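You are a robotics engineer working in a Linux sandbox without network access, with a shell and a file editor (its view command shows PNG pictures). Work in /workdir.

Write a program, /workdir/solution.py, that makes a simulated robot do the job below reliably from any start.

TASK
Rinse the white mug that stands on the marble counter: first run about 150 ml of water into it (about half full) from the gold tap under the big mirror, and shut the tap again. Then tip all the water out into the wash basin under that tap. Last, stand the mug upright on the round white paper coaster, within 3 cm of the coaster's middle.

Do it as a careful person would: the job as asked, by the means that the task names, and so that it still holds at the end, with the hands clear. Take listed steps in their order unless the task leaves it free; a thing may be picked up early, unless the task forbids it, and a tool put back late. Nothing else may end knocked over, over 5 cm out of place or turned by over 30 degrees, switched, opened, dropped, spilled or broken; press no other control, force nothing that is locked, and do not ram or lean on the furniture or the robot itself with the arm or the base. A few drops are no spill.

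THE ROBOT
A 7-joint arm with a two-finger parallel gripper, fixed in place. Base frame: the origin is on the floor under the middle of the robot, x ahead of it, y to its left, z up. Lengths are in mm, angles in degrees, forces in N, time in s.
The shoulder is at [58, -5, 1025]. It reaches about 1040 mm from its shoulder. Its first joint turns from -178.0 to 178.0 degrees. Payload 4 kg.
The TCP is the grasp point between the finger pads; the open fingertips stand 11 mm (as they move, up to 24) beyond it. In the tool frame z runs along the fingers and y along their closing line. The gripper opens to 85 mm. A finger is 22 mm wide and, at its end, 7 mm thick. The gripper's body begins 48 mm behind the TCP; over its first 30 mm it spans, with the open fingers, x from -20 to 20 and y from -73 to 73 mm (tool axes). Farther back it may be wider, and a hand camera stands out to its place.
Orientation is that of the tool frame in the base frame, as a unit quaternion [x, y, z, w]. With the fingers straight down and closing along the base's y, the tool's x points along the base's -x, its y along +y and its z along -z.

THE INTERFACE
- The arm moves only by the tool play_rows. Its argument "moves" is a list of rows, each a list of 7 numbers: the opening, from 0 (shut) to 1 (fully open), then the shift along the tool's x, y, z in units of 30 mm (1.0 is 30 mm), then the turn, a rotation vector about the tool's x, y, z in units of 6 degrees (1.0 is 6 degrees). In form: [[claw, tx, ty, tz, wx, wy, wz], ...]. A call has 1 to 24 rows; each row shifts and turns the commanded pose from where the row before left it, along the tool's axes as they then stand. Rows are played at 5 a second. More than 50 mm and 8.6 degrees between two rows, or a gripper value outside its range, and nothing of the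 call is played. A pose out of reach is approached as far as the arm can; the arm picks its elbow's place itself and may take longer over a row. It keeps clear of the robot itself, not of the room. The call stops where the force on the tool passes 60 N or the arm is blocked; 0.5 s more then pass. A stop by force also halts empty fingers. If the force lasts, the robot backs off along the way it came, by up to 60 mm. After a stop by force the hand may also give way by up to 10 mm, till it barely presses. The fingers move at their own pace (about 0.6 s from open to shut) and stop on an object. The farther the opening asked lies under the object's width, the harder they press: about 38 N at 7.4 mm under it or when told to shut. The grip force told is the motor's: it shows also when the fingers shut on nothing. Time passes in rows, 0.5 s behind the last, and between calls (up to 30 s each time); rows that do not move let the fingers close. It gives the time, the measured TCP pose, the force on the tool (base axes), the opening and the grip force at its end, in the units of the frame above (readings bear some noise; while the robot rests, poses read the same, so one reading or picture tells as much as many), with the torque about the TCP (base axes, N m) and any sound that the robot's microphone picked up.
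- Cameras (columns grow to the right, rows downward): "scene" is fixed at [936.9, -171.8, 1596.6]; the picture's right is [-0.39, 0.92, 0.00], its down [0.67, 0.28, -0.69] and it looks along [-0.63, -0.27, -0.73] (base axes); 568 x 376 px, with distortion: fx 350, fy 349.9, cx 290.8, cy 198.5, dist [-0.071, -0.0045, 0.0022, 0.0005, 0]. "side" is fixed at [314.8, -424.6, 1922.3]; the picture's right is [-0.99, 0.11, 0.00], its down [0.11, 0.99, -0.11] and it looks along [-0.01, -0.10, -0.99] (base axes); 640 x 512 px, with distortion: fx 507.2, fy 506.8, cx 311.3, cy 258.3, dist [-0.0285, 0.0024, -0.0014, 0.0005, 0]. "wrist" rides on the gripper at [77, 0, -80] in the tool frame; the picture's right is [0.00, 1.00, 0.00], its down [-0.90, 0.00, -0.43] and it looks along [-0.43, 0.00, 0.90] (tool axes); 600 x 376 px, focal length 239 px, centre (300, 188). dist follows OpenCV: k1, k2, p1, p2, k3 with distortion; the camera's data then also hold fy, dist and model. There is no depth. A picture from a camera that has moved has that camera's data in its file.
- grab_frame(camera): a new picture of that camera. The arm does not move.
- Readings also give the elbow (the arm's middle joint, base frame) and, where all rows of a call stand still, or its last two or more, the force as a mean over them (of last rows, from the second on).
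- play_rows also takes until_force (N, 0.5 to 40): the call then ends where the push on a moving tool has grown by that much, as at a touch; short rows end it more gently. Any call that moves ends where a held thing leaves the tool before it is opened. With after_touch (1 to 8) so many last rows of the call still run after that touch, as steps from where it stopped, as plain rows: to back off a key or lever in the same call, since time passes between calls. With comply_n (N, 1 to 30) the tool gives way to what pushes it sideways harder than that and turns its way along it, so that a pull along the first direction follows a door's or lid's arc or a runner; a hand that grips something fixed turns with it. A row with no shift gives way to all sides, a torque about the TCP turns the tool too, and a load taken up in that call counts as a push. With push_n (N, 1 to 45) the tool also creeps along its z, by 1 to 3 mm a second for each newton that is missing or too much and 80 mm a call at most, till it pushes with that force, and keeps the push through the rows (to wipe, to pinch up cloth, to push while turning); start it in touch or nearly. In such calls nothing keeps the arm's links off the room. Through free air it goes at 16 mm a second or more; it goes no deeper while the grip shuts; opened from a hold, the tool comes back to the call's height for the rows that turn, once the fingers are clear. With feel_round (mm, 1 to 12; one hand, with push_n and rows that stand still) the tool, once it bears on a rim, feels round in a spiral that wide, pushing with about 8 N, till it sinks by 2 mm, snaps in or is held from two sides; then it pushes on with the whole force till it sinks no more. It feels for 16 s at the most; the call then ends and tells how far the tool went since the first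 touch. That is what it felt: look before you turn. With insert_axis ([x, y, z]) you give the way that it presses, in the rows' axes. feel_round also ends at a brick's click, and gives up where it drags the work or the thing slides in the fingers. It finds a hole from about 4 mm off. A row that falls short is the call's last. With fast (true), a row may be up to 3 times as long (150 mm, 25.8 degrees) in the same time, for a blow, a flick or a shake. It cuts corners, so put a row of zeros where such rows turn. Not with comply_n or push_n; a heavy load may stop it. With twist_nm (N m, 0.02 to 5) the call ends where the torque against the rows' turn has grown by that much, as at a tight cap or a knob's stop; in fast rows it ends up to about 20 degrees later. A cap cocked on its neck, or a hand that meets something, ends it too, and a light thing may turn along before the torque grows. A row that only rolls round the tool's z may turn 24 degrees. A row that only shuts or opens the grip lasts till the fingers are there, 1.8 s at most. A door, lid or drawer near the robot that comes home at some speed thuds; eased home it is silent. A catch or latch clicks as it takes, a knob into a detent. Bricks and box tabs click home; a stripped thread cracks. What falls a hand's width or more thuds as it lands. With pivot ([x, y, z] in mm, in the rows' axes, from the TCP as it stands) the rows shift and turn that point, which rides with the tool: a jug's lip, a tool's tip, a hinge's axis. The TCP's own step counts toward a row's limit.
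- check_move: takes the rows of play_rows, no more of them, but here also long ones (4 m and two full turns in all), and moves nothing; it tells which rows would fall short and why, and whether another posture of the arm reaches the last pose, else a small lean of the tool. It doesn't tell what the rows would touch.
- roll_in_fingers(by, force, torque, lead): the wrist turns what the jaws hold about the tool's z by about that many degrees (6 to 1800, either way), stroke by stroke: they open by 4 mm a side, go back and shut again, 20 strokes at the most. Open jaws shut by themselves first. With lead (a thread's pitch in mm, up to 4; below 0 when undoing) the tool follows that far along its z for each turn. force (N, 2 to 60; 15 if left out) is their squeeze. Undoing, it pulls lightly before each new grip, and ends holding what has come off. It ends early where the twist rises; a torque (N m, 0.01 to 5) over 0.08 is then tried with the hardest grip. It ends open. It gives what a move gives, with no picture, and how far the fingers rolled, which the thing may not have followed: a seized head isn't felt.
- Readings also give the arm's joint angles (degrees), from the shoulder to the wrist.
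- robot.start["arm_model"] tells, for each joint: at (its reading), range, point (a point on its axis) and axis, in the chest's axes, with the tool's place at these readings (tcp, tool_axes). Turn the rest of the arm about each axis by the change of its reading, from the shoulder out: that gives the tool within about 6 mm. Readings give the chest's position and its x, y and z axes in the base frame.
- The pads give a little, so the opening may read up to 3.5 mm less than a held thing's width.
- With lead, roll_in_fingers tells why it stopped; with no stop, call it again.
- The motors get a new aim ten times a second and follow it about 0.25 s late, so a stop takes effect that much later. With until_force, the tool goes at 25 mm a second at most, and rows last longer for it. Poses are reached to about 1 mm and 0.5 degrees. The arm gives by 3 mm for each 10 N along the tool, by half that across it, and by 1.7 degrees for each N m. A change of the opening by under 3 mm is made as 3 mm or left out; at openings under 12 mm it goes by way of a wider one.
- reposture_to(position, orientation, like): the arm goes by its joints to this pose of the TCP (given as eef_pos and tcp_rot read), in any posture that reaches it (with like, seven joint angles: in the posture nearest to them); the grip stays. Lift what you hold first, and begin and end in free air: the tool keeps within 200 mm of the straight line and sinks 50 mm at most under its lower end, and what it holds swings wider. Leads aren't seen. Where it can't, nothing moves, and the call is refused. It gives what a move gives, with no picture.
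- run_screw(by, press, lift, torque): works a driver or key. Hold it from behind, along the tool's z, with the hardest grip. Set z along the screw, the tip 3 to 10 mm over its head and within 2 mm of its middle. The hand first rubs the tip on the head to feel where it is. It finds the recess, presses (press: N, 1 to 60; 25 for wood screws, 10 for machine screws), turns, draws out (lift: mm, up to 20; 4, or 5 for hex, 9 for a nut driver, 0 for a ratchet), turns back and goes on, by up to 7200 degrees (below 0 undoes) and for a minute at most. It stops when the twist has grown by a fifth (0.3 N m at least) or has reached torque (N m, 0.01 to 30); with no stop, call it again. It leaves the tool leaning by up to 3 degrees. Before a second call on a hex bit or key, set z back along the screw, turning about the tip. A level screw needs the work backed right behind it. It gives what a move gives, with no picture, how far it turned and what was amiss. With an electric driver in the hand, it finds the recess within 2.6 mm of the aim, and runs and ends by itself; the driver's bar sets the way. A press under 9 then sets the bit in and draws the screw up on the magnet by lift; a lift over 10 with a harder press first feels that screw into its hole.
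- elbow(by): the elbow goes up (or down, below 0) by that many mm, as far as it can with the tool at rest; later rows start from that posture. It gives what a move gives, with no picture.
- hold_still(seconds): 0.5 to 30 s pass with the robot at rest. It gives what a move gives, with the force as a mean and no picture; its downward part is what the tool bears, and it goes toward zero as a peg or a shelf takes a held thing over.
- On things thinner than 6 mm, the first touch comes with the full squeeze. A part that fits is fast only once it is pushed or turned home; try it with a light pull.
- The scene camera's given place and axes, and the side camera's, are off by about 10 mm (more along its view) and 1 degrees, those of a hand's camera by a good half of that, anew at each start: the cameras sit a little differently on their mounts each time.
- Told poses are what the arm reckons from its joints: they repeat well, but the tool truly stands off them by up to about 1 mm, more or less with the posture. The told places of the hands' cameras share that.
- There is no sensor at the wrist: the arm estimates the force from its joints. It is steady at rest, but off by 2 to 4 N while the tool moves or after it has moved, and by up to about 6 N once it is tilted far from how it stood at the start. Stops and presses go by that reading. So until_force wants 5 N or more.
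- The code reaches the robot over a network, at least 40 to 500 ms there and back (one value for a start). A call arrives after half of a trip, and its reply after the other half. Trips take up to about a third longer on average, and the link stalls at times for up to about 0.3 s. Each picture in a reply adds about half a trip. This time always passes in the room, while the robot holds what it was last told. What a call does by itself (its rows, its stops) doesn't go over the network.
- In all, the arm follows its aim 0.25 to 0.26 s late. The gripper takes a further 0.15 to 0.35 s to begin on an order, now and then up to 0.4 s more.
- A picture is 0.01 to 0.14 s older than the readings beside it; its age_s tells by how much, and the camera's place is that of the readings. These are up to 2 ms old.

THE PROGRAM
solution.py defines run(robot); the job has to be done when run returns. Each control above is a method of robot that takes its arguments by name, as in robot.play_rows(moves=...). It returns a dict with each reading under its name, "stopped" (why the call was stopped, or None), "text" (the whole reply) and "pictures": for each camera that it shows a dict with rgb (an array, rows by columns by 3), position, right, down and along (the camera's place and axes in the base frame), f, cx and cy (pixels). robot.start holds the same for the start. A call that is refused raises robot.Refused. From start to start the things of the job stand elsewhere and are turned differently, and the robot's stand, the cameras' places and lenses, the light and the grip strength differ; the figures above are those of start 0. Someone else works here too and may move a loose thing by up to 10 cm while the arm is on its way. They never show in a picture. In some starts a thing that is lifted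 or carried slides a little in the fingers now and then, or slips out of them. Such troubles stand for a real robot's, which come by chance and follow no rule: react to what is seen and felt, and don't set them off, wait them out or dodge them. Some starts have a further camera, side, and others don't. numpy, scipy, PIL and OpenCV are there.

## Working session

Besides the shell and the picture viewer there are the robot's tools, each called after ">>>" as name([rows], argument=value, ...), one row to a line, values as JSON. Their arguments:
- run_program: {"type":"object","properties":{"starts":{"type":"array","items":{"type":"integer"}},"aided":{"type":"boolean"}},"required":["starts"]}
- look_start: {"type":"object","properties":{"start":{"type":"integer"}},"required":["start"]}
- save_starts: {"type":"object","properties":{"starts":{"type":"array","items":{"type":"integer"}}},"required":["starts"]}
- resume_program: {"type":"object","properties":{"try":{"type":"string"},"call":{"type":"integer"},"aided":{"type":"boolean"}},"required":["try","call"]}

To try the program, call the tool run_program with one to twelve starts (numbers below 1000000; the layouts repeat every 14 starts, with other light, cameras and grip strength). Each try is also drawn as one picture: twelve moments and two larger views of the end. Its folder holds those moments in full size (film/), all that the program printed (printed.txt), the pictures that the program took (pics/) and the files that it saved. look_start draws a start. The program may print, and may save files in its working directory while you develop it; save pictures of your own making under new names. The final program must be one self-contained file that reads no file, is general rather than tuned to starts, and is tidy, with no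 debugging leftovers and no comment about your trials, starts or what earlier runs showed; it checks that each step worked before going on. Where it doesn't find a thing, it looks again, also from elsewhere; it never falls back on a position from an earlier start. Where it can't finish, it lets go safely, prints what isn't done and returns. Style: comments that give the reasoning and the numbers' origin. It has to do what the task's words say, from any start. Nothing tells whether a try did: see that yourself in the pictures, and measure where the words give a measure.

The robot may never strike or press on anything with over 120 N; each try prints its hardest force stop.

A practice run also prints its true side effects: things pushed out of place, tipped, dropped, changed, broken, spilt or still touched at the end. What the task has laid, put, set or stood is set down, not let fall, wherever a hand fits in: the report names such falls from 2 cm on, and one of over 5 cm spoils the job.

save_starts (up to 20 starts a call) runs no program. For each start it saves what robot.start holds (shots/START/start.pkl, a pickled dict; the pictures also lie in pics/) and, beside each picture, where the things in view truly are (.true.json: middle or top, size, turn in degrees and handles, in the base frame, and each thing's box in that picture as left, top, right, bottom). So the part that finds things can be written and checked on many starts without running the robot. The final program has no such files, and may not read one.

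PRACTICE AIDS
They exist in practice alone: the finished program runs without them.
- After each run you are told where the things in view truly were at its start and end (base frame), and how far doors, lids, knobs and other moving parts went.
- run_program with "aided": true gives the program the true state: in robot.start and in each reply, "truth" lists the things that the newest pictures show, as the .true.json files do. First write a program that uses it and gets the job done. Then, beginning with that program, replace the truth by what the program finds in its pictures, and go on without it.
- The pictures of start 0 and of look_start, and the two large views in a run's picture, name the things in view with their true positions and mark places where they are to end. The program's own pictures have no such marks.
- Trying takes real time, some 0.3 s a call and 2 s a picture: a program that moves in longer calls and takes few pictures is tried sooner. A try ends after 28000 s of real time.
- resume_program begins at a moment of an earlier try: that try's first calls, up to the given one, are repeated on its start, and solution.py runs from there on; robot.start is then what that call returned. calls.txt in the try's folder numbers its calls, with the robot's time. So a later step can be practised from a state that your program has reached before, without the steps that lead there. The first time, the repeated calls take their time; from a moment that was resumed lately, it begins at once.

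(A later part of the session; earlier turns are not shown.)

```bash
cd /workdir && cat dev/p5_things.py dev/p6_arm.py
```

```text
# ---------------------------------------------------------------- mug, coaster and water

STEP = 2.0  # mm per cell of the plans in which circles are sought


def handle_curve(grown, angles):
    """The handle is a band 14 mm wide and 8 mm thick, bent to about half an ellipse."""
    a = np.radians(angles)
    return np.column_stack([OUTER + (33 + grown) * np.abs(np.sin(a)) ** 0.8, 0 * a, (31 + grown) * np.cos(a) - 46])


# Points on the mug in its own frame: origin in the rim's middle, z up its axis, x toward the handle.
BODY = np.vstack([ring(np.zeros(3), OUTER + 2, 16), ring(-MUG_HEIGHT * UP, OUTER - 1, 16)])
HANDLE = np.vstack([handle_curve(grown, np.linspace(0, 180, 13)) + [0, y, 0] for grown in (-4, 4) for y in (-7, 7)])


def cells(area, margin):
    return (np.arange(area[0] - margin, area[1] + margin, STEP),
            np.arange(area[2] - margin, area[3] + margin, STEP))


def ring_votes(plan, inner, outer, full, least, signed=True):
    """For each cell as a centre: the share of a circle where the plan's value at
    the outer radius exceeds the one at the inner radius by `full`. Hidden parts
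    are left out, as long as the share `least` of the circle is in sight."""
    votes, seen = np.zeros_like(plan), np.zeros_like(plan)
    for way in heading(np.arange(0, 360, 12))[:, :2]:
        a, b = (cv2.warpAffine(plan, np.column_stack([np.eye(2), way * r / STEP]), plan.shape[::-1],
                               flags=cv2.INTER_LINEAR | cv2.WARP_INVERSE_MAP, borderValue=np.nan)
                for r in (inner, outer))
        votes += np.nan_to_num(np.clip((b - a if signed else np.abs(b - a)) / full, -0.5, 1))
        seen += np.isfinite(b - a)
    return votes / np.maximum(seen, 30 * least)


def peaks(score, xs, ys, z, count=8):
    """The places of a score's highest local maxima, best first."""
    j, i = np.nonzero(score == maximum_filter(score, 5))
    order = np.argsort(-score[j, i])[:count]
    return [(np.array([xs[i[k]], ys[j[k]], z]), score[j[k], i[k]]) for k in order]


def fit_curves(view, curves, axes, reaches, masked=True):
    """Shift curves, each given as (points, kind of edge), along `axes` until they lie
    on edges. Returns the shift and the share of the points that match."""
    points, axes = np.vstack([curve for curve, _ in curves]), np.array(axes, float)
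    x = np.zeros(len(axes))
    for reach in reaches:
        parts = []
        for curve, kind in curves:
            pixels = view.project(curve + x @ axes)
            across = left_normals(pixels)
            offset, contrast = view.edges(pixels, across, reach, kind, masked)
            parts.append((pixels + offset[:, None] * across, across, contrast > (0.015 if kind == 'warmth' else 0.03)))
        found, across, seen = (np.concatenate(part) for part in zip(*parts))

        def misfit(x):
            return ((view.project(points + x @ axes) - found) * across).sum(1) * seen

        fit = least_squares(misfit, x, loss='cauchy', f_scale=max(0.6, reach / 4))
        x = fit.x
    return x @ axes, np.mean(seen & (np.abs(fit.fun) < reaches[-1] / 2))


LEVEL = np.eye(3)[:2]


def find_mug(view, area, ground):
    """The middle of the rim of the mug, standing on the given ground, or None.

    The rim is a light ring round a darker inside, and that inside is greyer
    than what lies around. Glasses have the marble's colour, and the coaster
    is as light inside as at its edge.
    """
    xs, ys = cells(area, 40)
    z = ground + MUG_HEIGHT
    score = ring_votes(view.plan(view.light, z, xs, ys), MOUTH - 4, MOUTH + 2, 0.1, 1.0)
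    best, best_share = None, 0.6
    for centre, votes in peaks(score, xs, ys, z):
        if votes > 0.5:
            shift, share = fit_curves(view, [(ring(centre, MOUTH, 72), 'step')], LEVEL, (4, 2.5))
            centre = centre + shift
            greyer = view.around(view.warmth, centre, 50, 62) - view.around(view.warmth, centre, 16, 32)
            darker = view.around(view.light, centre, 38, 39) - view.around(view.light, centre, 16, 32)
            if share > best_share and greyer > 0.04 and darker > 0.12:
                best, best_share = centre, share
    return best


def find_handle(views, mug):
    """The handle's azimuth about the axis of the mug's frame, and whether it clearly
    beats all others. Shadows and sheens are grey too, but only the handle has two sharp edges."""
    azimuths = np.arange(0, 360, 3.0)
    curves = np.array([mug.turned(azimuth).outer(handle_curve(0, np.linspace(20, 160, 21))) for azimuth in azimuths])
    votes = []
    for view in views:
        view = view.without(mug.outer(BODY), ring(DRAIN, 36))
        pixels = view.project(curves)
        across = left_normals(pixels) * view.focal / np.maximum(view.camera.inner(curves)[..., 2:], 1.0)  # 1 mm
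        slope = np.hypot(*np.gradient(view.light)) + 1.5 * np.hypot(*np.gradient(view.warmth))
        edges = [np.fmax.reduce([view.sample(slope, pixels + side * by * across) for by in range(4, 13, 2)])
                 for side in (-1, 1)]
        warmth = view.sample(view.warmth, pixels)
        greyer = np.ma.median(np.ma.masked_invalid(warmth), 0).filled(np.nan) - warmth
        votes.append(np.clip(greyer / 0.2, -1, 1) * np.minimum(np.fmin(*edges) / 0.1, 1))
    votes = np.hstack(votes)
    score = np.nansum(votes, 1) / np.maximum(np.isfinite(votes).sum(1), 9 * len(views))
    score = sum(np.roll(score, k) for k in range(-2, 3)) / 5
    best = azimuths[np.argmax(score)]
    return best, score[np.abs(wrap(azimuths - best)) > 40].max() < 0.65 * score.max() and score.max() > 0.25


def find_coaster(view, area):
    """The middle of the bare coaster, or None: a sharp-edged disc on the counter,
    greyer than the marble and, but for its print, no darker."""
    xs, ys = cells(area, 55)
    warmth, light = (view.plan(image, COUNTER, xs, ys) for image in (view.warmth, view.light))
    # The floor and the wooden box are far warmer or darker than marble; their edges don't count.
    marble = view.plan(view.warmth, COUNTER, *cells(COUNTER_AREA, -40))
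    other = (np.abs(warmth - np.nanmedian(np.append(marble, 0.4))) > 0.25) | (ys < FRONT_Y + 6)[:, None]
    other = cv2.dilate(other.astype(np.uint8), np.ones((5, 5))) > 0
    warmth[other] = light[other] = np.nan
    score = (ring_votes(warmth, COASTER - 4, COASTER + 5, 0.04, 0.6)
             + ring_votes(light, COASTER - 1.5, COASTER + 3.5, 0.08, 0.6, signed=False)) / 2
    for centre, votes in peaks(score, xs, ys, COUNTER):
        darker = view.around(view.light, centre, 56, 64) - view.around(view.light, centre, 10, 38)
        if votes > 0.72 and darker < 0.2:  # it gets about 0.9; glasses and shadows 0.6 at most
            return centre
    return None


def find_coaster_under(view, rim):
    """The middle of the coaster under the mug, or None. A third of its edge shows
    round the mug's foot; unlike a shadow's, that edge is sharp."""
    centres = rim - MUG_HEIGHT * UP + lattice(np.arange(-24.0, 25), np.arange(-24.0, 25), [0])
    inner, outer, beyond = (view.project(ring(np.zeros(3), COASTER + r, 72) + centres[:, None]) for r in (-2, 2, 5))
    a, b, c = (view.sample(view.light, pixels) for pixels in (inner, outer, beyond))
    greyer = view.sample(view.warmth, beyond) - view.sample(view.warmth, inner)
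    votes = (np.clip((np.abs(b - a) - np.abs(c - b)) / 0.04, -0.5, 1) + np.clip(greyer / 0.03, -0.5, 1)) / 2
    votes = np.nansum(votes, 1) / np.maximum(np.isfinite(votes).sum(1), 22)
    return centres[np.argmax(votes)] if votes.max() > 0.8 else None


def mouth_votes(view, rims, axes):
    """For mugs with these rims and axes, seen into from the hand: how well
    each one's rim matches the picture, and how well its inner bottom."""
    def pixels(points):
        return view.project(rims[:, None] + points @ axes.transpose(0, 2, 1))

    def rim_over(image, other):
        return view.sample(image, rim, False) - view.sample(image, other, False)

    # The near part of the rim is in the hand's shadow. The rest is mostly lighter than the
    # inside, and greyer or lighter than what is behind it, unless that is the mug's own wall.
    outward, eye = arc(1, 120, -120, 31), (view.camera.p - rims)[:, None] @ axes
    inside, rim, outside = (pixels(r * outward) for r in (MOUTH - 2, MOUTH + 1.5, MOUTH + 5))
    lighter = rim_over(view.light, inside) / 0.15
    apart = np.maximum(rim_over(view.light, outside) / 0.15, -rim_over(view.warmth, outside) / 0.08)
    apart = np.where((eye * outward).sum(2) > OUTER, lighter, apart)
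    votes = np.clip([np.minimum(lighter, apart), apart], -0.5, 1).mean(0)

    # The bottom has a sharp edge too, but unlike the water's it is no change of colour.
    bottom = ring(-DEPTH * UP, BORE, 24)
    in_sight = np.linalg.norm(bottom + (eye - bottom) * DEPTH / (DEPTH + eye[..., 2:]), axis=2) < MOUTH - 4
    slope = np.hypot(*np.gradient(view.light)) - 1.5 * np.hypot(*np.gradient(view.warmth))
    sharp = np.clip(view.sample(slope, pixels(bottom), False) / 0.04, 0, 1) - 0.5
    return np.nan_to_num(votes).mean(1), np.nan_to_num(sharp * in_sight).mean(1)


def find_held(view, usual):
    """The middle of the rim of the mug between the fingers and its lean, or None.

    `usual` is the mug's frame in the usual grip, x pointing away from the palm.
    The pads let it slide, and turn about the line between them: that is the lean.
    The rim's apparent size gives its distance, and the bottom's place the lean.
    """
    def frames(x):  # from shifts along, across and up, and turns about the first two
        return usual.outer(x[:, :3]), usual.R @ turn_by(np.column_stack([x[:, 3:], 0 * x[:, 0]]))

    # It falls out beyond these shifts; leaning ahead, it meets the palm at 20 degrees.
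    x = lattice(np.arange(-24, 21, 2.0), [-2.5, 0, 2.5], np.arange(-44, 9, 2.5), [0], np.arange(-60, 21, 6.0))
    random = np.random.default_rng(0)
    for spread, keep in ((1.0, 100), (0.7, 30), (0.5, 10), (0.3, 4), (0, 1)):
        rim, bottom = mouth_votes(view, *frames(x))
        best = np.argsort(-rim - 0.7 * bottom)[:keep]
        shake = np.outer(np.linspace(0, spread, 4000 // keep), [1.2, 1.5, 1.5, 1.5, 3])
        x = (x[best, None] + shake * random.normal(size=(keep, *shake.shape))).reshape(-1, 5)
    if rim[best[0]] < 0.55:  # a true rim gets about 1, and 0.6 in the fingers' shadow
        return None
    frame = Pose(*(part[0] for part in frames(x[:1])))
    curves = [(arc(MOUTH, 70, -70, 40), 'step'),
              (arc(OUTER, 120, 80, 20), 'either'), (arc(OUTER, -80, -120, 20), 'either')]
    shift, _ = fit_curves(view, [(frame.outer(points), kind) for points, kind in curves],
                          np.eye(3), (4, 3), masked=False)
    return frame.p + shift, x[0, 4] if abs(x[0, 4]) > 3 else 0.0  # less is within the noise


def find_water(view, rim):
    """The ml of water in the upright mug, seen from above; 0 if none shows.
    Water is bluer than the dry wall, and its edge tells how deep it lies."""
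    centres = rim + lattice(np.arange(-6, 7, 1.5), np.arange(-6, 7, 1.5), -np.arange(6, DEPTH - 4, 2.0))
    water, wall = (view.sample(view.warmth, view.project(ring(np.zeros(3), r) + centres[:, None]), False)
                   for r in (BORE - 1.5, BORE + 1.5))
    votes = np.nan_to_num(np.clip((wall - water) / 0.06, -0.5, 1)).mean(1)
    if votes.max() < 0.5:
        return 0.0
    centre = centres[np.argmax(votes)]
    shift, _ = fit_curves(view, [(ring(centre, BORE, 72), 'warmth')], np.eye(3), (3, 2), masked=False)
    return np.pi * BORE ** 2 * (DEPTH - (rim - centre - shift)[2]) / 1000


def stream_contrast(view):
    """How much bluer the bluest upright line under the spout is than both its sides."""
    pixels = view.project(line(STREAM + 918 * UP, STREAM + 870 * UP, 30))
    across = left_normals(pixels)[:, None] * np.arange(-13.0, 14.0)[:, None]
    warmth = view.sample(view.warmth, pixels[:, None] + across, False)
    return np.median(np.minimum(warmth[:, :-12], warmth[:, 12:]) - warmth[:, 6:-6], 0).max()


def without_mug(view, mug):
    """The view less the mug, which is round and grey like the coaster."""
    return view.without(mug.outer(BODY), mug.outer(HANDLE))


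# ---------------------------------------------------------------- a mug that has fallen

def body_votes(view, middles, axes, slack):
    """For bodies with these middles and axes: how well each matches the picture,
    give or take `slack` mm, and the share of its outline that is in sight."""
    radius, half, eye = MUG_WIDTH / 2, MUG_HEIGHT / 2, view.camera.p - middles
    along = (eye * axes).sum(1, keepdims=True)
    toward = eye - along * axes
    grazing = np.arccos(np.minimum(radius / np.linalg.norm(toward, axis=1, keepdims=True), 1))
    frames = np.stack([unit(toward), np.cross(axes, unit(toward)), axes], 1)

    def pixels(angles, r, z):
        local = np.stack(np.broadcast_arrays(r * np.cos(angles), r * np.sin(angles), z), -1)
        return view.project(middles[:, None] + local @ frames)

    # The outline has two straight sides and two arcs. Where the eye sees an
    # end's face, the arc is the far part of that circle.
    spread, parts = np.linspace(-0.85, 0.85, 8), []
    for end in (-1, 1):
        face = end * along > half
        span = np.where(face, np.pi - grazing, grazing)
        parts += [np.broadcast_arrays(np.pi * face + spread * span, end, span),
                  np.broadcast_arrays(end * grazing, spread, grazing ** 2 / 1.3)]
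    angles, heights, weights = (np.hstack(part) for part in zip(*parts))
    weights = weights / weights.sum(1, keepdims=True)
    inside, outside = (pixels(angles, radius + by, heights * (half + by)) for by in (-slack, slack))
    greyer = (view.sample(view.warmth, outside) - view.sample(view.warmth, inside)) / (0.08 + slack / 100)
    edge = np.abs(view.sample(view.light, outside) - view.sample(view.light, inside)) / 0.15
    outline = (0.7 * np.clip(greyer, -0.5, 1) + 0.3 * np.minimum(edge, 1)) * weights

    # A light ring round a darker inside tells the mouth from the foot.
    angles, near = np.radians(np.arange(0, 360, 22.5)), np.sign(along)
    rim, inside = (view.sample(view.light, pixels(angles, r, near * half)) for r in (MOUTH + 1.3, MOUTH - 1.5 - slack))
    mouth = np.nan_to_num(np.clip((rim - inside) / 0.25, -0.3, 1) - 0.3).mean(1, keepdims=True)
    facing = np.clip(2.5 * (np.abs(along) - half) / np.linalg.norm(eye, axis=1, keepdims=True) - 0.25, 0, 1)
    mouth = facing * np.where(near > 0, mouth, -np.maximum(mouth, -0.1))
    return np.nansum(outline, 1) + 0.6 * mouth[:, 0], (np.isfinite(outline) * weights).sum(1)


def find_body(views, area, ground):
    """The frame of the mug, however it stands, leans or lies, or None; its x
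    is arbitrary. One view leaves the tilt in doubt, so there have to be several."""
    def depth(axes):  # from the middle down to the lowest point
        return np.abs(axes[:, 2]) * MUG_HEIGHT / 2 + np.hypot(axes[:, 0], axes[:, 1]) * MUG_WIDTH / 2

    def votes_for(middles, axes, slack):
        votes, seen = np.sum([body_votes(view, middles, axes, slack) for view in views], 0)
        afloat = np.maximum(np.abs(middles[:, 2] - depth(axes) - ground - 2) - 3, 0)
        return votes / np.maximum(seen, 0.6 * len(views)) - 0.01 * afloat

    # The best places for each of 31 directions, with the mouth at either end...
    spots, guesses = lattice(np.arange(*area[:2], 9.0), np.arange(*area[2:], 9.0), [ground]), []
    for tilt, azimuths in ((0, [0]), (25, range(0, 360, 45)), (60, range(0, 360, 30)), (90, range(0, 180, 18))):
        for azimuth in azimuths:
            axes = np.tile(hand_pose(np.zeros(3), azimuth, tilt - 90).R[:, 2], (len(spots), 1))
            middles = spots + depth(axes)[:, None] * UP
            best = np.argsort(-votes_for(middles, axes, 8))[:2]
            guesses += [np.hstack([middles[best], end * axes[best]]) for end in (-1, 1)]
    # ...are shaken less and less, and fewer and fewer of them are kept.
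    guesses, random = np.vstack(guesses), np.random.default_rng(0)
    for slack, keep in ((6, 120), (5, 120), (4, 60), (3, 30), (2.5, 15), (2, 8), (2, 4), (2, 2), (2, 1)):
        count = max(40, 1200 // len(guesses))
        shake = np.outer(np.linspace(0, slack, count), np.repeat([0.8, 0.025], 3))
        tries = (guesses[:, None] + shake * random.normal(size=(len(guesses), count, 6))).reshape(-1, 6)
        tries[:, 3:] = unit(tries[:, 3:])
        votes = votes_for(tries[:, :3], tries[:, 3:], slack).reshape(-1, count)
        best = np.argsort(-votes.max(1))[:keep]
        guesses = tries[best * count + votes[best].argmax(1)]
    middle, axis = guesses[0, :3], guesses[0, 3:]
    mug = hand_pose(middle, azimuth_of(axis), -np.degrees(np.arcsin(axis[2]))).back(-MUG_HEIGHT / 2)
    # The mug gets 0.65 to 1.2, the bare basin up to 0.4, and a glass on the counter 0.55.
    return mug if votes.max() > (0.5 if ground == FLOOR else 0.63) else None



# ---------------------------------------------------------------- the arm

class Trouble(Exception):
    """A step went wrong; another go may mend it."""


# Shoulder in the base frame, upper arm, forearm and wrist to TCP, from the arm's model.
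SHOULDER = np.array([58.0, -5.0, 1025.0])
UPPER_ARM, FOREARM, HAND = 420.8, 314.3, 309.5


def posture(tool, wrist_up):
    """Joint angles for a tool pose (base frame), with the elbow at its highest.
    Two postures of the wrist give each pose; `wrist_up` has joint 6 negative."""
    reach = tool.back(HAND).p - SHOULDER
    elbow = np.arccos(np.clip((reach @ reach - UPPER_ARM ** 2 - FOREARM ** 2) / (2 * UPPER_ARM * FOREARM), -1, 1))
    lean = (np.arctan2(np.hypot(*reach[:2]), reach[2])
            - np.arctan2(FOREARM * np.sin(elbow), UPPER_ARM + FOREARM * np.cos(elbow)))
    swing, lean, elbow = azimuth_of(reach), np.degrees(lean), np.degrees(elbow)
    wrist = (turn_z(swing) @ turn_by([0, lean + elbow, 0])).T @ tool.R @ turn_z(180)
    twist, bend, roll = Rotation.from_matrix(wrist).as_euler('ZYZ', degrees=True)
    if wrist_up:
        twist, bend, roll = wrap(twist + 180), -bend, wrap(roll + 180)
    return [float(angle) for angle in (swing, lean, 0, elbow, -twist, bend, -roll)]


def measured(reading):
    return Pose(reading['eef_pos'], Rotation.from_quat(reading['tcp_rot']).as_matrix())


class Arm:
    """Moves and looks in the room's frame.

    Rows are steps from the pose last commanded, so that pose is kept in `aim`.
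    """

    def __init__(self, robot):
        self.robot, self.reading = robot, robot.start
        self.room = self.mount = UNMOVED
        self.claw = 1.0
        self.aim = measured(self.reading)

    @property
    def pose(self):
        return self.room.inverse() @ measured(self.reading)

    @property
    def width(self):
        return self.reading['gripper_width']

    @property
    def wrist_up(self):
        return self.reading['joint angles'][5] < 0

    @property
    def elbow_out(self):
        """Joint 3, which is 0 with the elbow at its highest."""
        return abs(self.reading['joint angles'][2])

    def lift_elbow(self):
        """Rows let the elbow drift sideways and down, toward the counter."""
        if self.elbow_out > 20:
            self.reading = self.robot.elbow(by=300)

    def rows_to(self, targets, step, turn):
        rows, at = [], self.aim
        for target in targets:
            goal = self.room @ target
            shift, spin = goal.p - at.p, at.turn_to(goal)
            count = int(max(1, np.ceil(np.linalg.norm(shift) / step), np.ceil(np.linalg.norm(spin) / turn)))
            for i in range(count):
                axes = at.R @ turn_by(spin * i / count)
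                rows.append([self.claw, *(shift / count @ axes / 30), *(spin / count / 6)])
            at = goal
        return rows

    def play(self, targets, step, turn, **stop):
        """Go straight from pose to pose, at most `step` mm and `turn` degrees
        a row. Returns why the arm stopped early, or None."""
        # Two still rows let the lagging arm arrive before it is read or takes a picture.
        rows = self.rows_to(targets, step, turn) + [[self.claw, 0, 0, 0, 0, 0, 0]] * (0 if stop else 2)
        self.aim = self.room @ targets[-1]
        # The elbow drifts from row to row, so a long move is split to lift it on the way.
        for number, part in enumerate(np.array_split(rows, np.ceil(len(rows) / 14))):
            if number:
                self.lift_elbow()
            self.reading = self.robot.play_rows(moves=part.tolist(), **stop)
            if self.reading['stopped']:
                break
        # After a stop, or further off than the arm's own 1 mm and its sag, the aim is where it is.
        if self.reading['stopped'] or not self.is_at(targets[-1], 3, 2):
            self.aim = measured(self.reading)
        return self.reading['stopped']

    def is_at(self, target, distance, angle):
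        return self.pose.is_near(target, distance, angle)

    def go(self, *targets, step=45, turn=8):
        """A move through free air, which has to arrive."""
        self.lift_elbow()
        stopped = self.play(targets, step, turn)
        if not stopped and not self.is_at(targets[-1], 3, 2) and self.is_at(targets[-1], 15, 6):
            stopped = self.play(targets[-1:], step, turn)
        if stopped or not self.is_at(targets[-1], 4, 3):
            raise Trouble(stopped or 'a pose was out of reach')

    def feel(self, target, force):
        """A slow move that ends at a touch. Returns the mm left to the target."""
        self.play([target], 10, 4, until_force=force)
        return np.linalg.norm(self.pose.p - target.p)

    def swing(self, target, wrist_up=False, detour=None):
        """Go by the joints into a known posture, if need be by a detour or else by
        rows. The tool may sink 50 mm on the way, so both ends have to be high."""
        goal = self.room @ target
        try:
            self.reading = self.robot.reposture_to(
                position=goal.p.tolist(), orientation=Rotation.from_matrix(goal.R).as_quat().tolist(),
                like=posture(goal, wrist_up))
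        except self.robot.Refused:
            if detour is None:
                return self.go(target)
            self.swing(detour, wrist_up)
            return self.swing(target, wrist_up)
        self.aim = goal
        if self.reading['stopped'] or not self.is_at(target, 4, 3):
            self.aim = measured(self.reading)
            raise Trouble(self.reading['stopped'] or 'a pose was out of reach')

    def grip(self, claw):
        self.claw = claw
        self.reading = self.robot.play_rows(moves=[[claw, 0, 0, 0, 0, 0, 0]])

    def rest(self, seconds):
        self.reading = self.robot.hold_still(seconds=float(seconds))

    def picture(self):
        """A wrist view in the base frame, with the camera where it is told to be."""
        return View(self.robot.grab_frame(camera='wrist')['pictures']['wrist'], measured(self.reading))

    def look(self, view=None):
        """A wrist view in the room's frame, with the camera where it truly is."""
        view, inside = view or self.picture(), self.room.inverse()
        view.camera, view.tool = inside @ view.camera @ self.mount, inside @ view.tool
        return view
```

```bash
cd /workdir && sed -n 1,400p dev/p7_job.py
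```

```text
# ---------------------------------------------------------------- places and grips

# The fingers dip by 45 degrees: they take the mug by its sides, the handle
# passes under the palm, and the camera looks straight into the mug. The rim is
# 24 mm above the TCP and 3 mm beyond it, which leaves 5 mm to the palm.
DIP = 45.0
MUG_AXES = hand_pose(np.zeros(3), 0, DIP).R.T  # in the tool frame
RIM_IN_HAND = MUG_AXES @ [3.0, 0.0, 24.0]
# Pointing along the counter and a little toward the mirror, the hand fits
# lengthwise into the basin and passes in front of the spout.
ALONG = 160.0
TRAVEL = 1100.0  # the TCP's height for swings: 50 mm of sinking still clear the spout
CARRY = 35.0     # a carried mug's foot over the counter: as much as it can slide in the fingers
# The drinking glasses, 88 mm high, stand left of this; there the mug is carried over them.
GLASSES_X, OVER_GLASSES = -600.0, 105.0
PARK = np.array([-55.0, -120.0, FLOOR + MUG_HEIGHT])  # the rim, with the foot clear of drain and stream
STAGE = np.array([-55.0, -135.0, 880.0])  # the TCP where the mug has room to be turned every way

# Points on the open hand (tool frame): fingertips, body, camera and wrist.
HAND_POINTS = np.vstack([lattice([-11, 11], [-50, 50], [12]), lattice([-20, 20], [-73, 73], [-48, -78]),
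                         lattice([60, 95], [-45, 0, 45], [-80, -105]),
                         *(ring(-z * UP, 48, 8) for z in range(130, 331, 40))])
# Shut, the fingertips stand 24 mm beyond the TCP, and the fingers widen toward their links.
SHUT_POINTS = np.vstack([lattice([-11, 11], [-8, 8], [24]), lattice([-18, 18], [-40, 40], [-20]), HAND_POINTS[4:]])
# What the hand sweeps through as it comes and closes: fingertips, their links, body and camera.
HAND_BOXES = np.array([(-11, 11, *y, -200, z) for side in (-1, 1)
                       for y, z in ((sorted((39 * side, 50 * side)), 12), (sorted((39 * side, 73 * side)), -15))]
                      + [(-20, 95, -73, 73, -200, -48)])

# All views keep the wrist 200 mm or more ahead of the shoulder; nearer, the arm has to lean back.
BASIN_VIEW = hand_pose((0, -165, 1150), 90, 65)
KNOB_VIEW = hand_pose((130, -60, 1080), 90, 50)
STREAM_VIEW = hand_pose((120, -70, 980), 140, 35)
OPEN_AIR = hand_pose((120, -70, TRAVEL), 140, 35)  # above that; here the wrist has room to change its posture
# The first two of these cover the counter between them; the others see behind things.
COUNTER_VIEWS = [hand_pose(p, azimuth, 52) for p, azimuth in (
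    ((-130, -170, TRAVEL), 155), ((-380, -170, TRAVEL), 155),
    ((-480, -300, TRAVEL), 140), ((-330, -290, TRAVEL), 170))]
BASIN_VIEWS = [hand_pose((x, y, TRAVEL), azimuth, dip) for x, y, azimuth, dip in (
    (190, -190, 140, 55), (20, -130, 130, 62), (-110, -20, 115, 62), (-210, -170, 80, 62))]


def clearance(points, boxes=SOLIDS):
    """The least distance of some points from some boxes; negative inside one."""
    outside = np.maximum(boxes[:, 0::2] - points[:, None], points[:, None] - boxes[:, 1::2])
    return (np.linalg.norm(np.maximum(outside, 0), axis=2) + np.minimum(outside.max(2), 0)).min()


def square(centre, half):
    return (centre[0] - half, centre[0] + half, centre[1] - half, centre[1] + half)


def at_height(pose, z):
    return Pose([*pose.p[:2], z], pose.R)


def hand_for(rim, azimuth, dip=DIP, held=RIM_IN_HAND):
    """The hand's pose that has the held mug's rim at a place."""
    hand = hand_pose(rim, azimuth, dip)
    return hand.shifted(-hand.R @ held)


def mug_in_hand(hand, held=RIM_IN_HAND, lean=0.0):
    """The held mug's frame: origin in the rim's middle, z along its axis."""
    return hand @ Pose(held, MUG_AXES @ turn_by([0, lean, 0]))


def between(a, b, count):
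    """Poses at even steps from one to another, as the arm goes."""
    return [Pose(a.p + (b.p - a.p) * s, a.R @ turn_by(a.turn_to(b) * s)) for s in np.linspace(0, 1, count)]


def all_grips():
    """The hand's poses, in the mug's frame, that take it across its body near either end, each with a
    cost. They are as deep as the usual grip or, where the handle is in the way of that, 11 mm less."""
    for end in (UNMOVED, Pose(-MUG_HEIGHT * UP, turn_by([180, 0, 0]))):
        for azimuth, dip, roll in lattice(range(0, 360, 15), (0, 33, 45, 67, 90), (0, 180)):
            for depth, cost in ((26.5, 0), (15.5, 150)):
                grip = end @ hand_pose(-depth * UP, azimuth, dip, roll).back(6)
                if clearance(grip.inner(HANDLE), HAND_BOXES) > 2:
                    yield grip, cost
                    break


def rests():
    """Where to put a mug that the usual grip cannot take, and the cost of what is then left to do."""
    for turn, cost in ((10, 0), (40, 30), (90, 150), (150, 150)):  # best with its handle toward the hand
        yield from ((Pose(PARK, turn_z(ALONG + 180 + by)), cost) for by in (-turn, turn))
    # If it cannot be stood up in one move, on its side, best with its mouth toward the hand.
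    # The handle then droops by 25 degrees; from any other angle it rolls there.
    for azimuth, far in ((0, 0), (20, 0), (180, 160)):
        for roll, cost in ((115, 250), (-115, 300), (70, 330), (-70, 380), (20, 400)):
            yield hand_pose([-20, -130, FLOOR + MUG_WIDTH / 2], azimuth, 0, roll).back(-MUG_HEIGHT / 2), cost + far
    # Failing that, still upside down, but turned so that it can be laid on its side next.
    yield Pose([*PARK[:2], FLOOR], turn_z(90) @ turn_by([180, 0, 0])), 700


def strokes(mug, goal):
    """Ways for the shut fingers to come down behind the mug and push it toward a place: each
    is the hand's three stops, and a cost. Failing room behind it, they hook it or bear on its top."""
    middle, body = mug.outer(-MUG_HEIGHT / 2 * UP), mug.outer(BODY)
    length, upright = np.clip(np.linalg.norm((goal - middle)[:2]), 45, 80), mug.R[2, 2] > 0.9
    for aside in (0, -40, 40, -80, 80):
        way = heading(azimuth_of(goal - middle) + aside)
        back = ((middle - body) @ way).max()
        # The plug must not be pushed shut, so the mug is not moved toward it from close by.
        before, after = (np.linalg.norm((middle + by * way - DRAIN)[:2]) for by in (0, length))
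        if after < min(before + 20, 75):
            continue
        for behind, cost in ((back + 18, 0), (back + 2, 30), (back - 12, 90), (0, 100 if upright else 300)):
            tip = np.array([*(middle - behind * way)[:2], body[:, 2].max() - 30])
            stroke = (length + max(behind - back, 0)) * way
            for azimuth in range(0, 360, 30):
                for dip in (50, 70, 85):
                    hand = hand_pose(tip, azimuth, dip).back(24)
                    yield [hand.shifted(60 * UP), hand, hand.shifted(stroke)], cost + abs(aside) + (85 - dip) / 2


def way_in(hand):
    """The empty hand's stops on its way to a grip."""
    return [Pose([STAGE[0], -200, TRAVEL], hand.R), hand.back(130), hand]


def way_over(hand, goal):
    """The hand's stops with the mug: over the plug or the glasses to the stage, round, and down."""
    lifted = hand.shifted((OVER_GLASSES if hand.p[0] < GLASSES_X else 40) * UP)
    return [lifted, Pose([STAGE[0], -110, max(lifted.p[2], 830)], hand.R), Pose(STAGE, hand.R),
            Pose(STAGE, goal.R), goal.shifted(40 * UP)]


# ---------------------------------------------------------------- the job

class Job:
    def __init__(self, robot):
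        self.robot, self.arm = robot, Arm(robot)
        self.rim = None      # where the standing mug was last seen
        self.handle = None   # its handle's azimuth; in the hand, from the fingers' azimuth
        self.held = None     # the rim in the tool frame, while the mug is in the hand
        self.lean = 0.0      # how far it has turned about the line between the fingers
        self.doubts = 0      # how often it was not as expected since it was last taken
        self.tried = []      # the other grips tried on it since then
        self.coaster = None
        self.knob = 0.0      # how far the knob is turned
        self.tap_open = False
        self.water = 0.0     # ml in the mug; None after a fall

    @property
    def wrist_up(self):
        """The wrist's posture for taking the mug. In the basin, "down" has joint 7
        at its limit. Over the counter, "up" has joint 5 there, and the elbow sinks instead."""
        return self.rim is not None and self.rim[2] < COUNTER

    # ------------------------------------------------------------ looking round

    def rise(self):
        """Up to the height for swings, from under the spout by way of its front."""
        arm, pose = self.arm, self.arm.pose
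        if pose.p[2] < TRAVEL - 25:
            if abs(pose.p[0] - STREAM[0]) < 170 and pose.p[1] > -110 and pose.p[2] < 950:
                arm.go(Pose([pose.p[0], -110, max(pose.p[2], 810)], pose.R))
            # Rising turns the last joint by up to 50 degrees, so it is rolled away from its limit.
            roll = arm.reading['joint angles'][6]
            top = Pose([pose.p[0], min(pose.p[1], -200), TRAVEL], pose.R).turned(roll - np.clip(roll, -110, 110))
            # It also bends the wrist; fingers that point back at the robot are turned outward for that.
            outward = np.cross(top.R[:, 2], unit(top.p - arm.room.inner(SHOULDER)))
            tops = [Pose(top.p, turn_by(by * outward) @ top.R) for by in (0, 15, 30, 45)]
            arm.go(min(tops, key=lambda top: max(posture(arm.room @ top, False)[5], 105)))

    def travel(self, pose, wrist_up=False):
        self.rise()
        self.arm.swing(pose, wrist_up, OPEN_AIR)

    def view_from(self, pose):
        self.travel(pose, self.wrist_up)
        return self.arm.look()

    def find_room(self):
        """Find the washstand in the first pictures, then fit it from close by."""
        arm = self.arm
        arm.room = arm.mount = UNMOVED
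        scores = [basin_scores(View(picture, measured(self.robot.start) if name == 'wrist' else None))
                  for name, picture in self.robot.start['pictures'].items()]
        lookout = np.array([*measured(self.robot.start).p[:2], 1190.0])
        arm.go(at_height(arm.pose, lookout[2]))
        for aside in (0, 60, -60, None):
            room, lead = rough_room(scores)
            if lead > 1.0 or aside is None:  # one fitting more than any rival has
                arm.room = room
                arm.swing(BASIN_VIEW)
                views = [arm.picture()]
                scores.append(basin_scores(views[0]))
                room, mount, share = fit_room(views, rough_room(scores[-1:])[0], UNMOVED)
                if share > 0.55:  # a true fit matches about 0.8, the rest being hidden or glaring
                    break
            if aside is None:
                raise Trouble('the basin was not found')
            # Turning on the spot is safe wherever the furniture is.
            arm.room = UNMOVED
            arm.swing(hand_pose(lookout, azimuth_of(lookout) + aside, 50))
            scores.append(basin_scores(arm.picture()))
        arm.room, arm.mount = room, mount
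        for pose in (*COUNTER_VIEWS[:2], KNOB_VIEW):
            arm.swing(pose)
            views.append(arm.picture())
        arm.room, arm.mount, share = fit_room(views, room, mount)
        if share < 0.55:
            raise Trouble('the pictures of the washstand do not agree')
        for view in views:
            rim = find_mug(arm.look(view), COUNTER_AREA, COUNTER)
            self.rim = self.rim if rim is None else rim

    def search_mug(self):
        """If the mug is lost, shut the tap, find the mug and stand it up if need be."""
        for _ in range(4):
            if self.rim is not None or self.held is not None:
                return
            regions = [(COUNTER_VIEWS, COUNTER_AREA, COUNTER), (BASIN_VIEWS, BASIN_AREA, FLOOR)]
            if self.arm.pose.p[0] > OPENING[0]:
                regions.reverse()
            self.shut_tap()
            for poses, area, ground in regions:
                views = [self.view_from(pose) for pose in poses]
                mug = find_body(views, area, ground)
                if mug:
                    break
            else:
                raise Trouble('the mug was not found')
            if mug.R[2, 2] > np.cos(np.radians(8)):
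                self.rim = np.array([*mug.p[:2], ground + MUG_HEIGHT])
            else:
                self.stand_up(mug, views, ground)
        raise Trouble('the mug could not be stood up')

    def search_coaster(self):
        """If the coaster's place isn't known, look for it with the mug out of the way."""
        if self.coaster is not None:
            return
        if self.held is not None or self.rim[2] > COUNTER:
            self.take()
            self.park()
        for pose in COUNTER_VIEWS:
            self.coaster = find_coaster(self.view_from(pose), COUNTER_AREA)
            if self.coaster is not None:
                return
        raise Trouble('the coaster was not found')

    def doubt(self, why):
        """Give up this go at the mug. Once, the fingers may merely have hidden it.
        After that it counts as lost: it may lie, or lean on its handle."""
        self.doubts += 1
        if self.doubts > 1:
            self.rim = None
        raise Trouble(why)

    def see_mug(self):
        """Look at the standing mug again. Returns the view and how far the mug has moved."""
        view, before = self.arm.look(), self.rim
        rim = find_mug(view, square(before, 130), before[2] - MUG_HEIGHT)
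        if rim is None:
            self.doubt('the mug is not where it was')
        self.rim = rim
        return view, np.linalg.norm(rim - before)

    def see_held(self):
        """Measure how the mug now sits in the fingers. Returns the view and how far its
        rim or its foot has moved in them; if it isn't made out, that is infinite."""
        view = self.arm.look()
        found = find_held(view, mug_in_hand(view.tool))
        if found is None:
            return view, np.inf
        ends = [np.zeros(3), -MUG_HEIGHT * UP]
        before = mug_in_hand(UNMOVED, self.held, self.lean).outer(ends)
        self.held, self.lean = view.tool.inner(found[0]), found[1]
        return view, np.linalg.norm(mug_in_hand(UNMOVED, self.held, self.lean).outer(ends) - before, axis=1).max()

    # ------------------------------------------------------------ taking and setting down

    def strain(self, way, points=HAND_POINTS, usual_grip=False):
        """How bad the worst pose on a way of the hand is: 0 if it keeps 15 mm from
        the solids and the joints have room, and over 120 if it would touch or not reach."""
        elbow, twist, bend, roll = np.array([posture(self.arm.room @ hand, False)[3:] for hand in way]).T
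        cost = 3 * max(0, 35 - min(elbow), max(elbow) - 132) + 10 * max(0, max(bend) - 112)
        cost += 10 * max(0, 24 - min(elbow))  # at 17 degrees the arm is 8 mm short of its full stretch
        if not usual_grip:  # joints 5 and 7 cannot turn right round, and a straight wrist spins them
            roll = np.degrees(np.unwrap(np.radians(roll)))
            cost += 10 * max(0, *(abs(roll) - 160)) + 4 * max(0, 20 - min(bend), *(abs(twist) - 140))
        stops = [hand.outer(points) for hand in way]
        swept = [line(a, b, 2 + int(np.abs(b - a).max() / 10)).reshape(-1, 3) for a, b in zip(stops, stops[1:])]
        return cost + 8 * max(0, 15 - clearance(np.vstack(swept)))

    def best_azimuth(self, rim, choices):
        """The least awkward way for the fingers to point at a mug there, and its cost."""
        costs = [self.strain([hand_for(rim, azimuth).back(by) for by in (0, 60, 120)], usual_grip=True)
                 + abs(wrap(azimuth - ALONG)) for azimuth in choices]
        return choices[np.argmin(costs)], min(costs)

    def hover(self, wish):
        """A pose, pointing about as wished, from which the camera sees the mug from above."""
        poses = {azimuth: hand_for(self.rim, azimuth).back(120).shifted(80 * UP) for azimuth in range(90, 221, 10)}
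        return poses[min(poses, key=lambda azimuth: abs(azimuth - wish) + self.strain(
            [at_height(poses[azimuth], z) for z in np.linspace(poses[azimuth].p[2], TRAVEL, 5)], usual_grip=True))]

    def inspect(self):
        """Find the standing mug's exact place and its handle."""
        arm, hover = self.arm, self.hover(ALONG)
        if not arm.is_at(hover, 160, 40) or arm.wrist_up != self.wrist_up or arm.elbow_out > 35:
            self.travel(at_height(hover, TRAVEL), self.wrist_up)
        views = []
        for aside in (0, -25, 25, 0):
            arm.go(self.hover(ALONG + aside))
            view, moved = self.see_mug()
            views = views + [view] if moved < 5 else [view]
            self.handle, clear = find_handle(views, Pose(self.rim, np.eye(3)))
            if clear and moved < 15:
                return

    def take(self):
        """Pick the mug up, unless it is in the hand already."""
        arm = self.arm
        if self.held is not None:
            return
        for _ in range(2):
            self.inspect()
            # Within 25 degrees the handle stays under the palm and clear of the fingers.
            azimuth, cost = self.best_azimuth(self.rim, self.handle + np.arange(155, 206, 5))
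            if cost < 120 and abs(wrap(azimuth - ALONG)) < 50:
                break
            self.turn_mug()
        else:
            raise Trouble('the hand has no room at the mug')

        # Someone may move the mug while the hand comes. At both of these distances the
        # fingertips are still above the rim, and it has to stand still from look to look.
        distance = 110
        for _ in range(8):
            arm.go(hand_for(self.rim, azimuth).back(distance))
            _, moved = self.see_mug()
            if moved > 15:
                raise Trouble('the mug was moved')
            if moved < 2.5 and distance == 70:
                break
            distance = 70 if moved < 4 else 110
        else:
            raise Trouble('the mug does not stand still')

        missing = arm.feel(hand_for(self.rim, azimuth), 8)
        rim, lean = find_held(arm.look(), mug_in_hand(arm.pose)) or (np.inf, 0)
        self.close_on_mug(missing < 5 and np.linalg.norm(rim - self.rim) < 7 and abs(lean) < 12)
        self.held, self.handle = arm.pose.inner(self.rim), wrap(self.handle - azimuth)
        self.lean, self.doubts, self.tried = 0.0, 0, []
        self.carry(arm.pose.shifted(CARRY * UP), step=12)

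    def close_on_mug(self, in_place):
        """Grip, if the mug is in place; draw back unless the fingers then read its width."""
        if in_place:
            self.arm.grip(0.0)
        if abs(self.arm.width - MUG_WIDTH) > 3.5:  # the pads give by up to that much
            self.let_go()
            self.doubt('the mug did not come between the fingers')

    def let_go(self):
        self.arm.grip(1.0)
        self.arm.go(self.arm.pose.back(110), step=25)

    def carry(self, *poses, step=30, turn=6):
        """Move with the mug, gently enough for the water, and notice if it is lost."""
        try:
            self.arm.go(*poses, step=step, turn=turn)
        except Trouble:
            self.arm.rest(0.6)  # the time that the fingers need to close on nothing
            raise
        finally:
            self.check_held()

    def check_held(self):
        if self.arm.width < MUG_WIDTH - 20:
            self.rim = self.held = self.water = None
            self.arm.grip(1.0)
            raise Trouble('the mug slipped out of the fingers')

    def holding(self, rim, azimuth=ALONG, dip=DIP):
        """The hand's pose that has the rim at a place; it makes up for the mug's lean."""
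        return hand_for(rim, azimuth, dip - self.lean, self.held)

    def lower(self, hand):
        """Bring the hand down to about this pose, until the mug is felt to rest.
        It feels all the way, since the mug may slide down in the fingers at any time."""
        self.carry(hand.shifted(CARRY * UP))
        # The force reading is only good for 5 N, so a light touch counts only at the right height.
        for force in (6, 6, 10):
            if self.arm.feel(hand.shifted(-8 * UP), force) < 11:
                break
        self.check_held()

    def set_down(self, rim, azimuth):
        """Stand the mug at a place and draw back. Returns a last view into it and the rim's place in that."""
        self.carry(self.holding(rim + CARRY * UP, azimuth))
        self.see_held()
```

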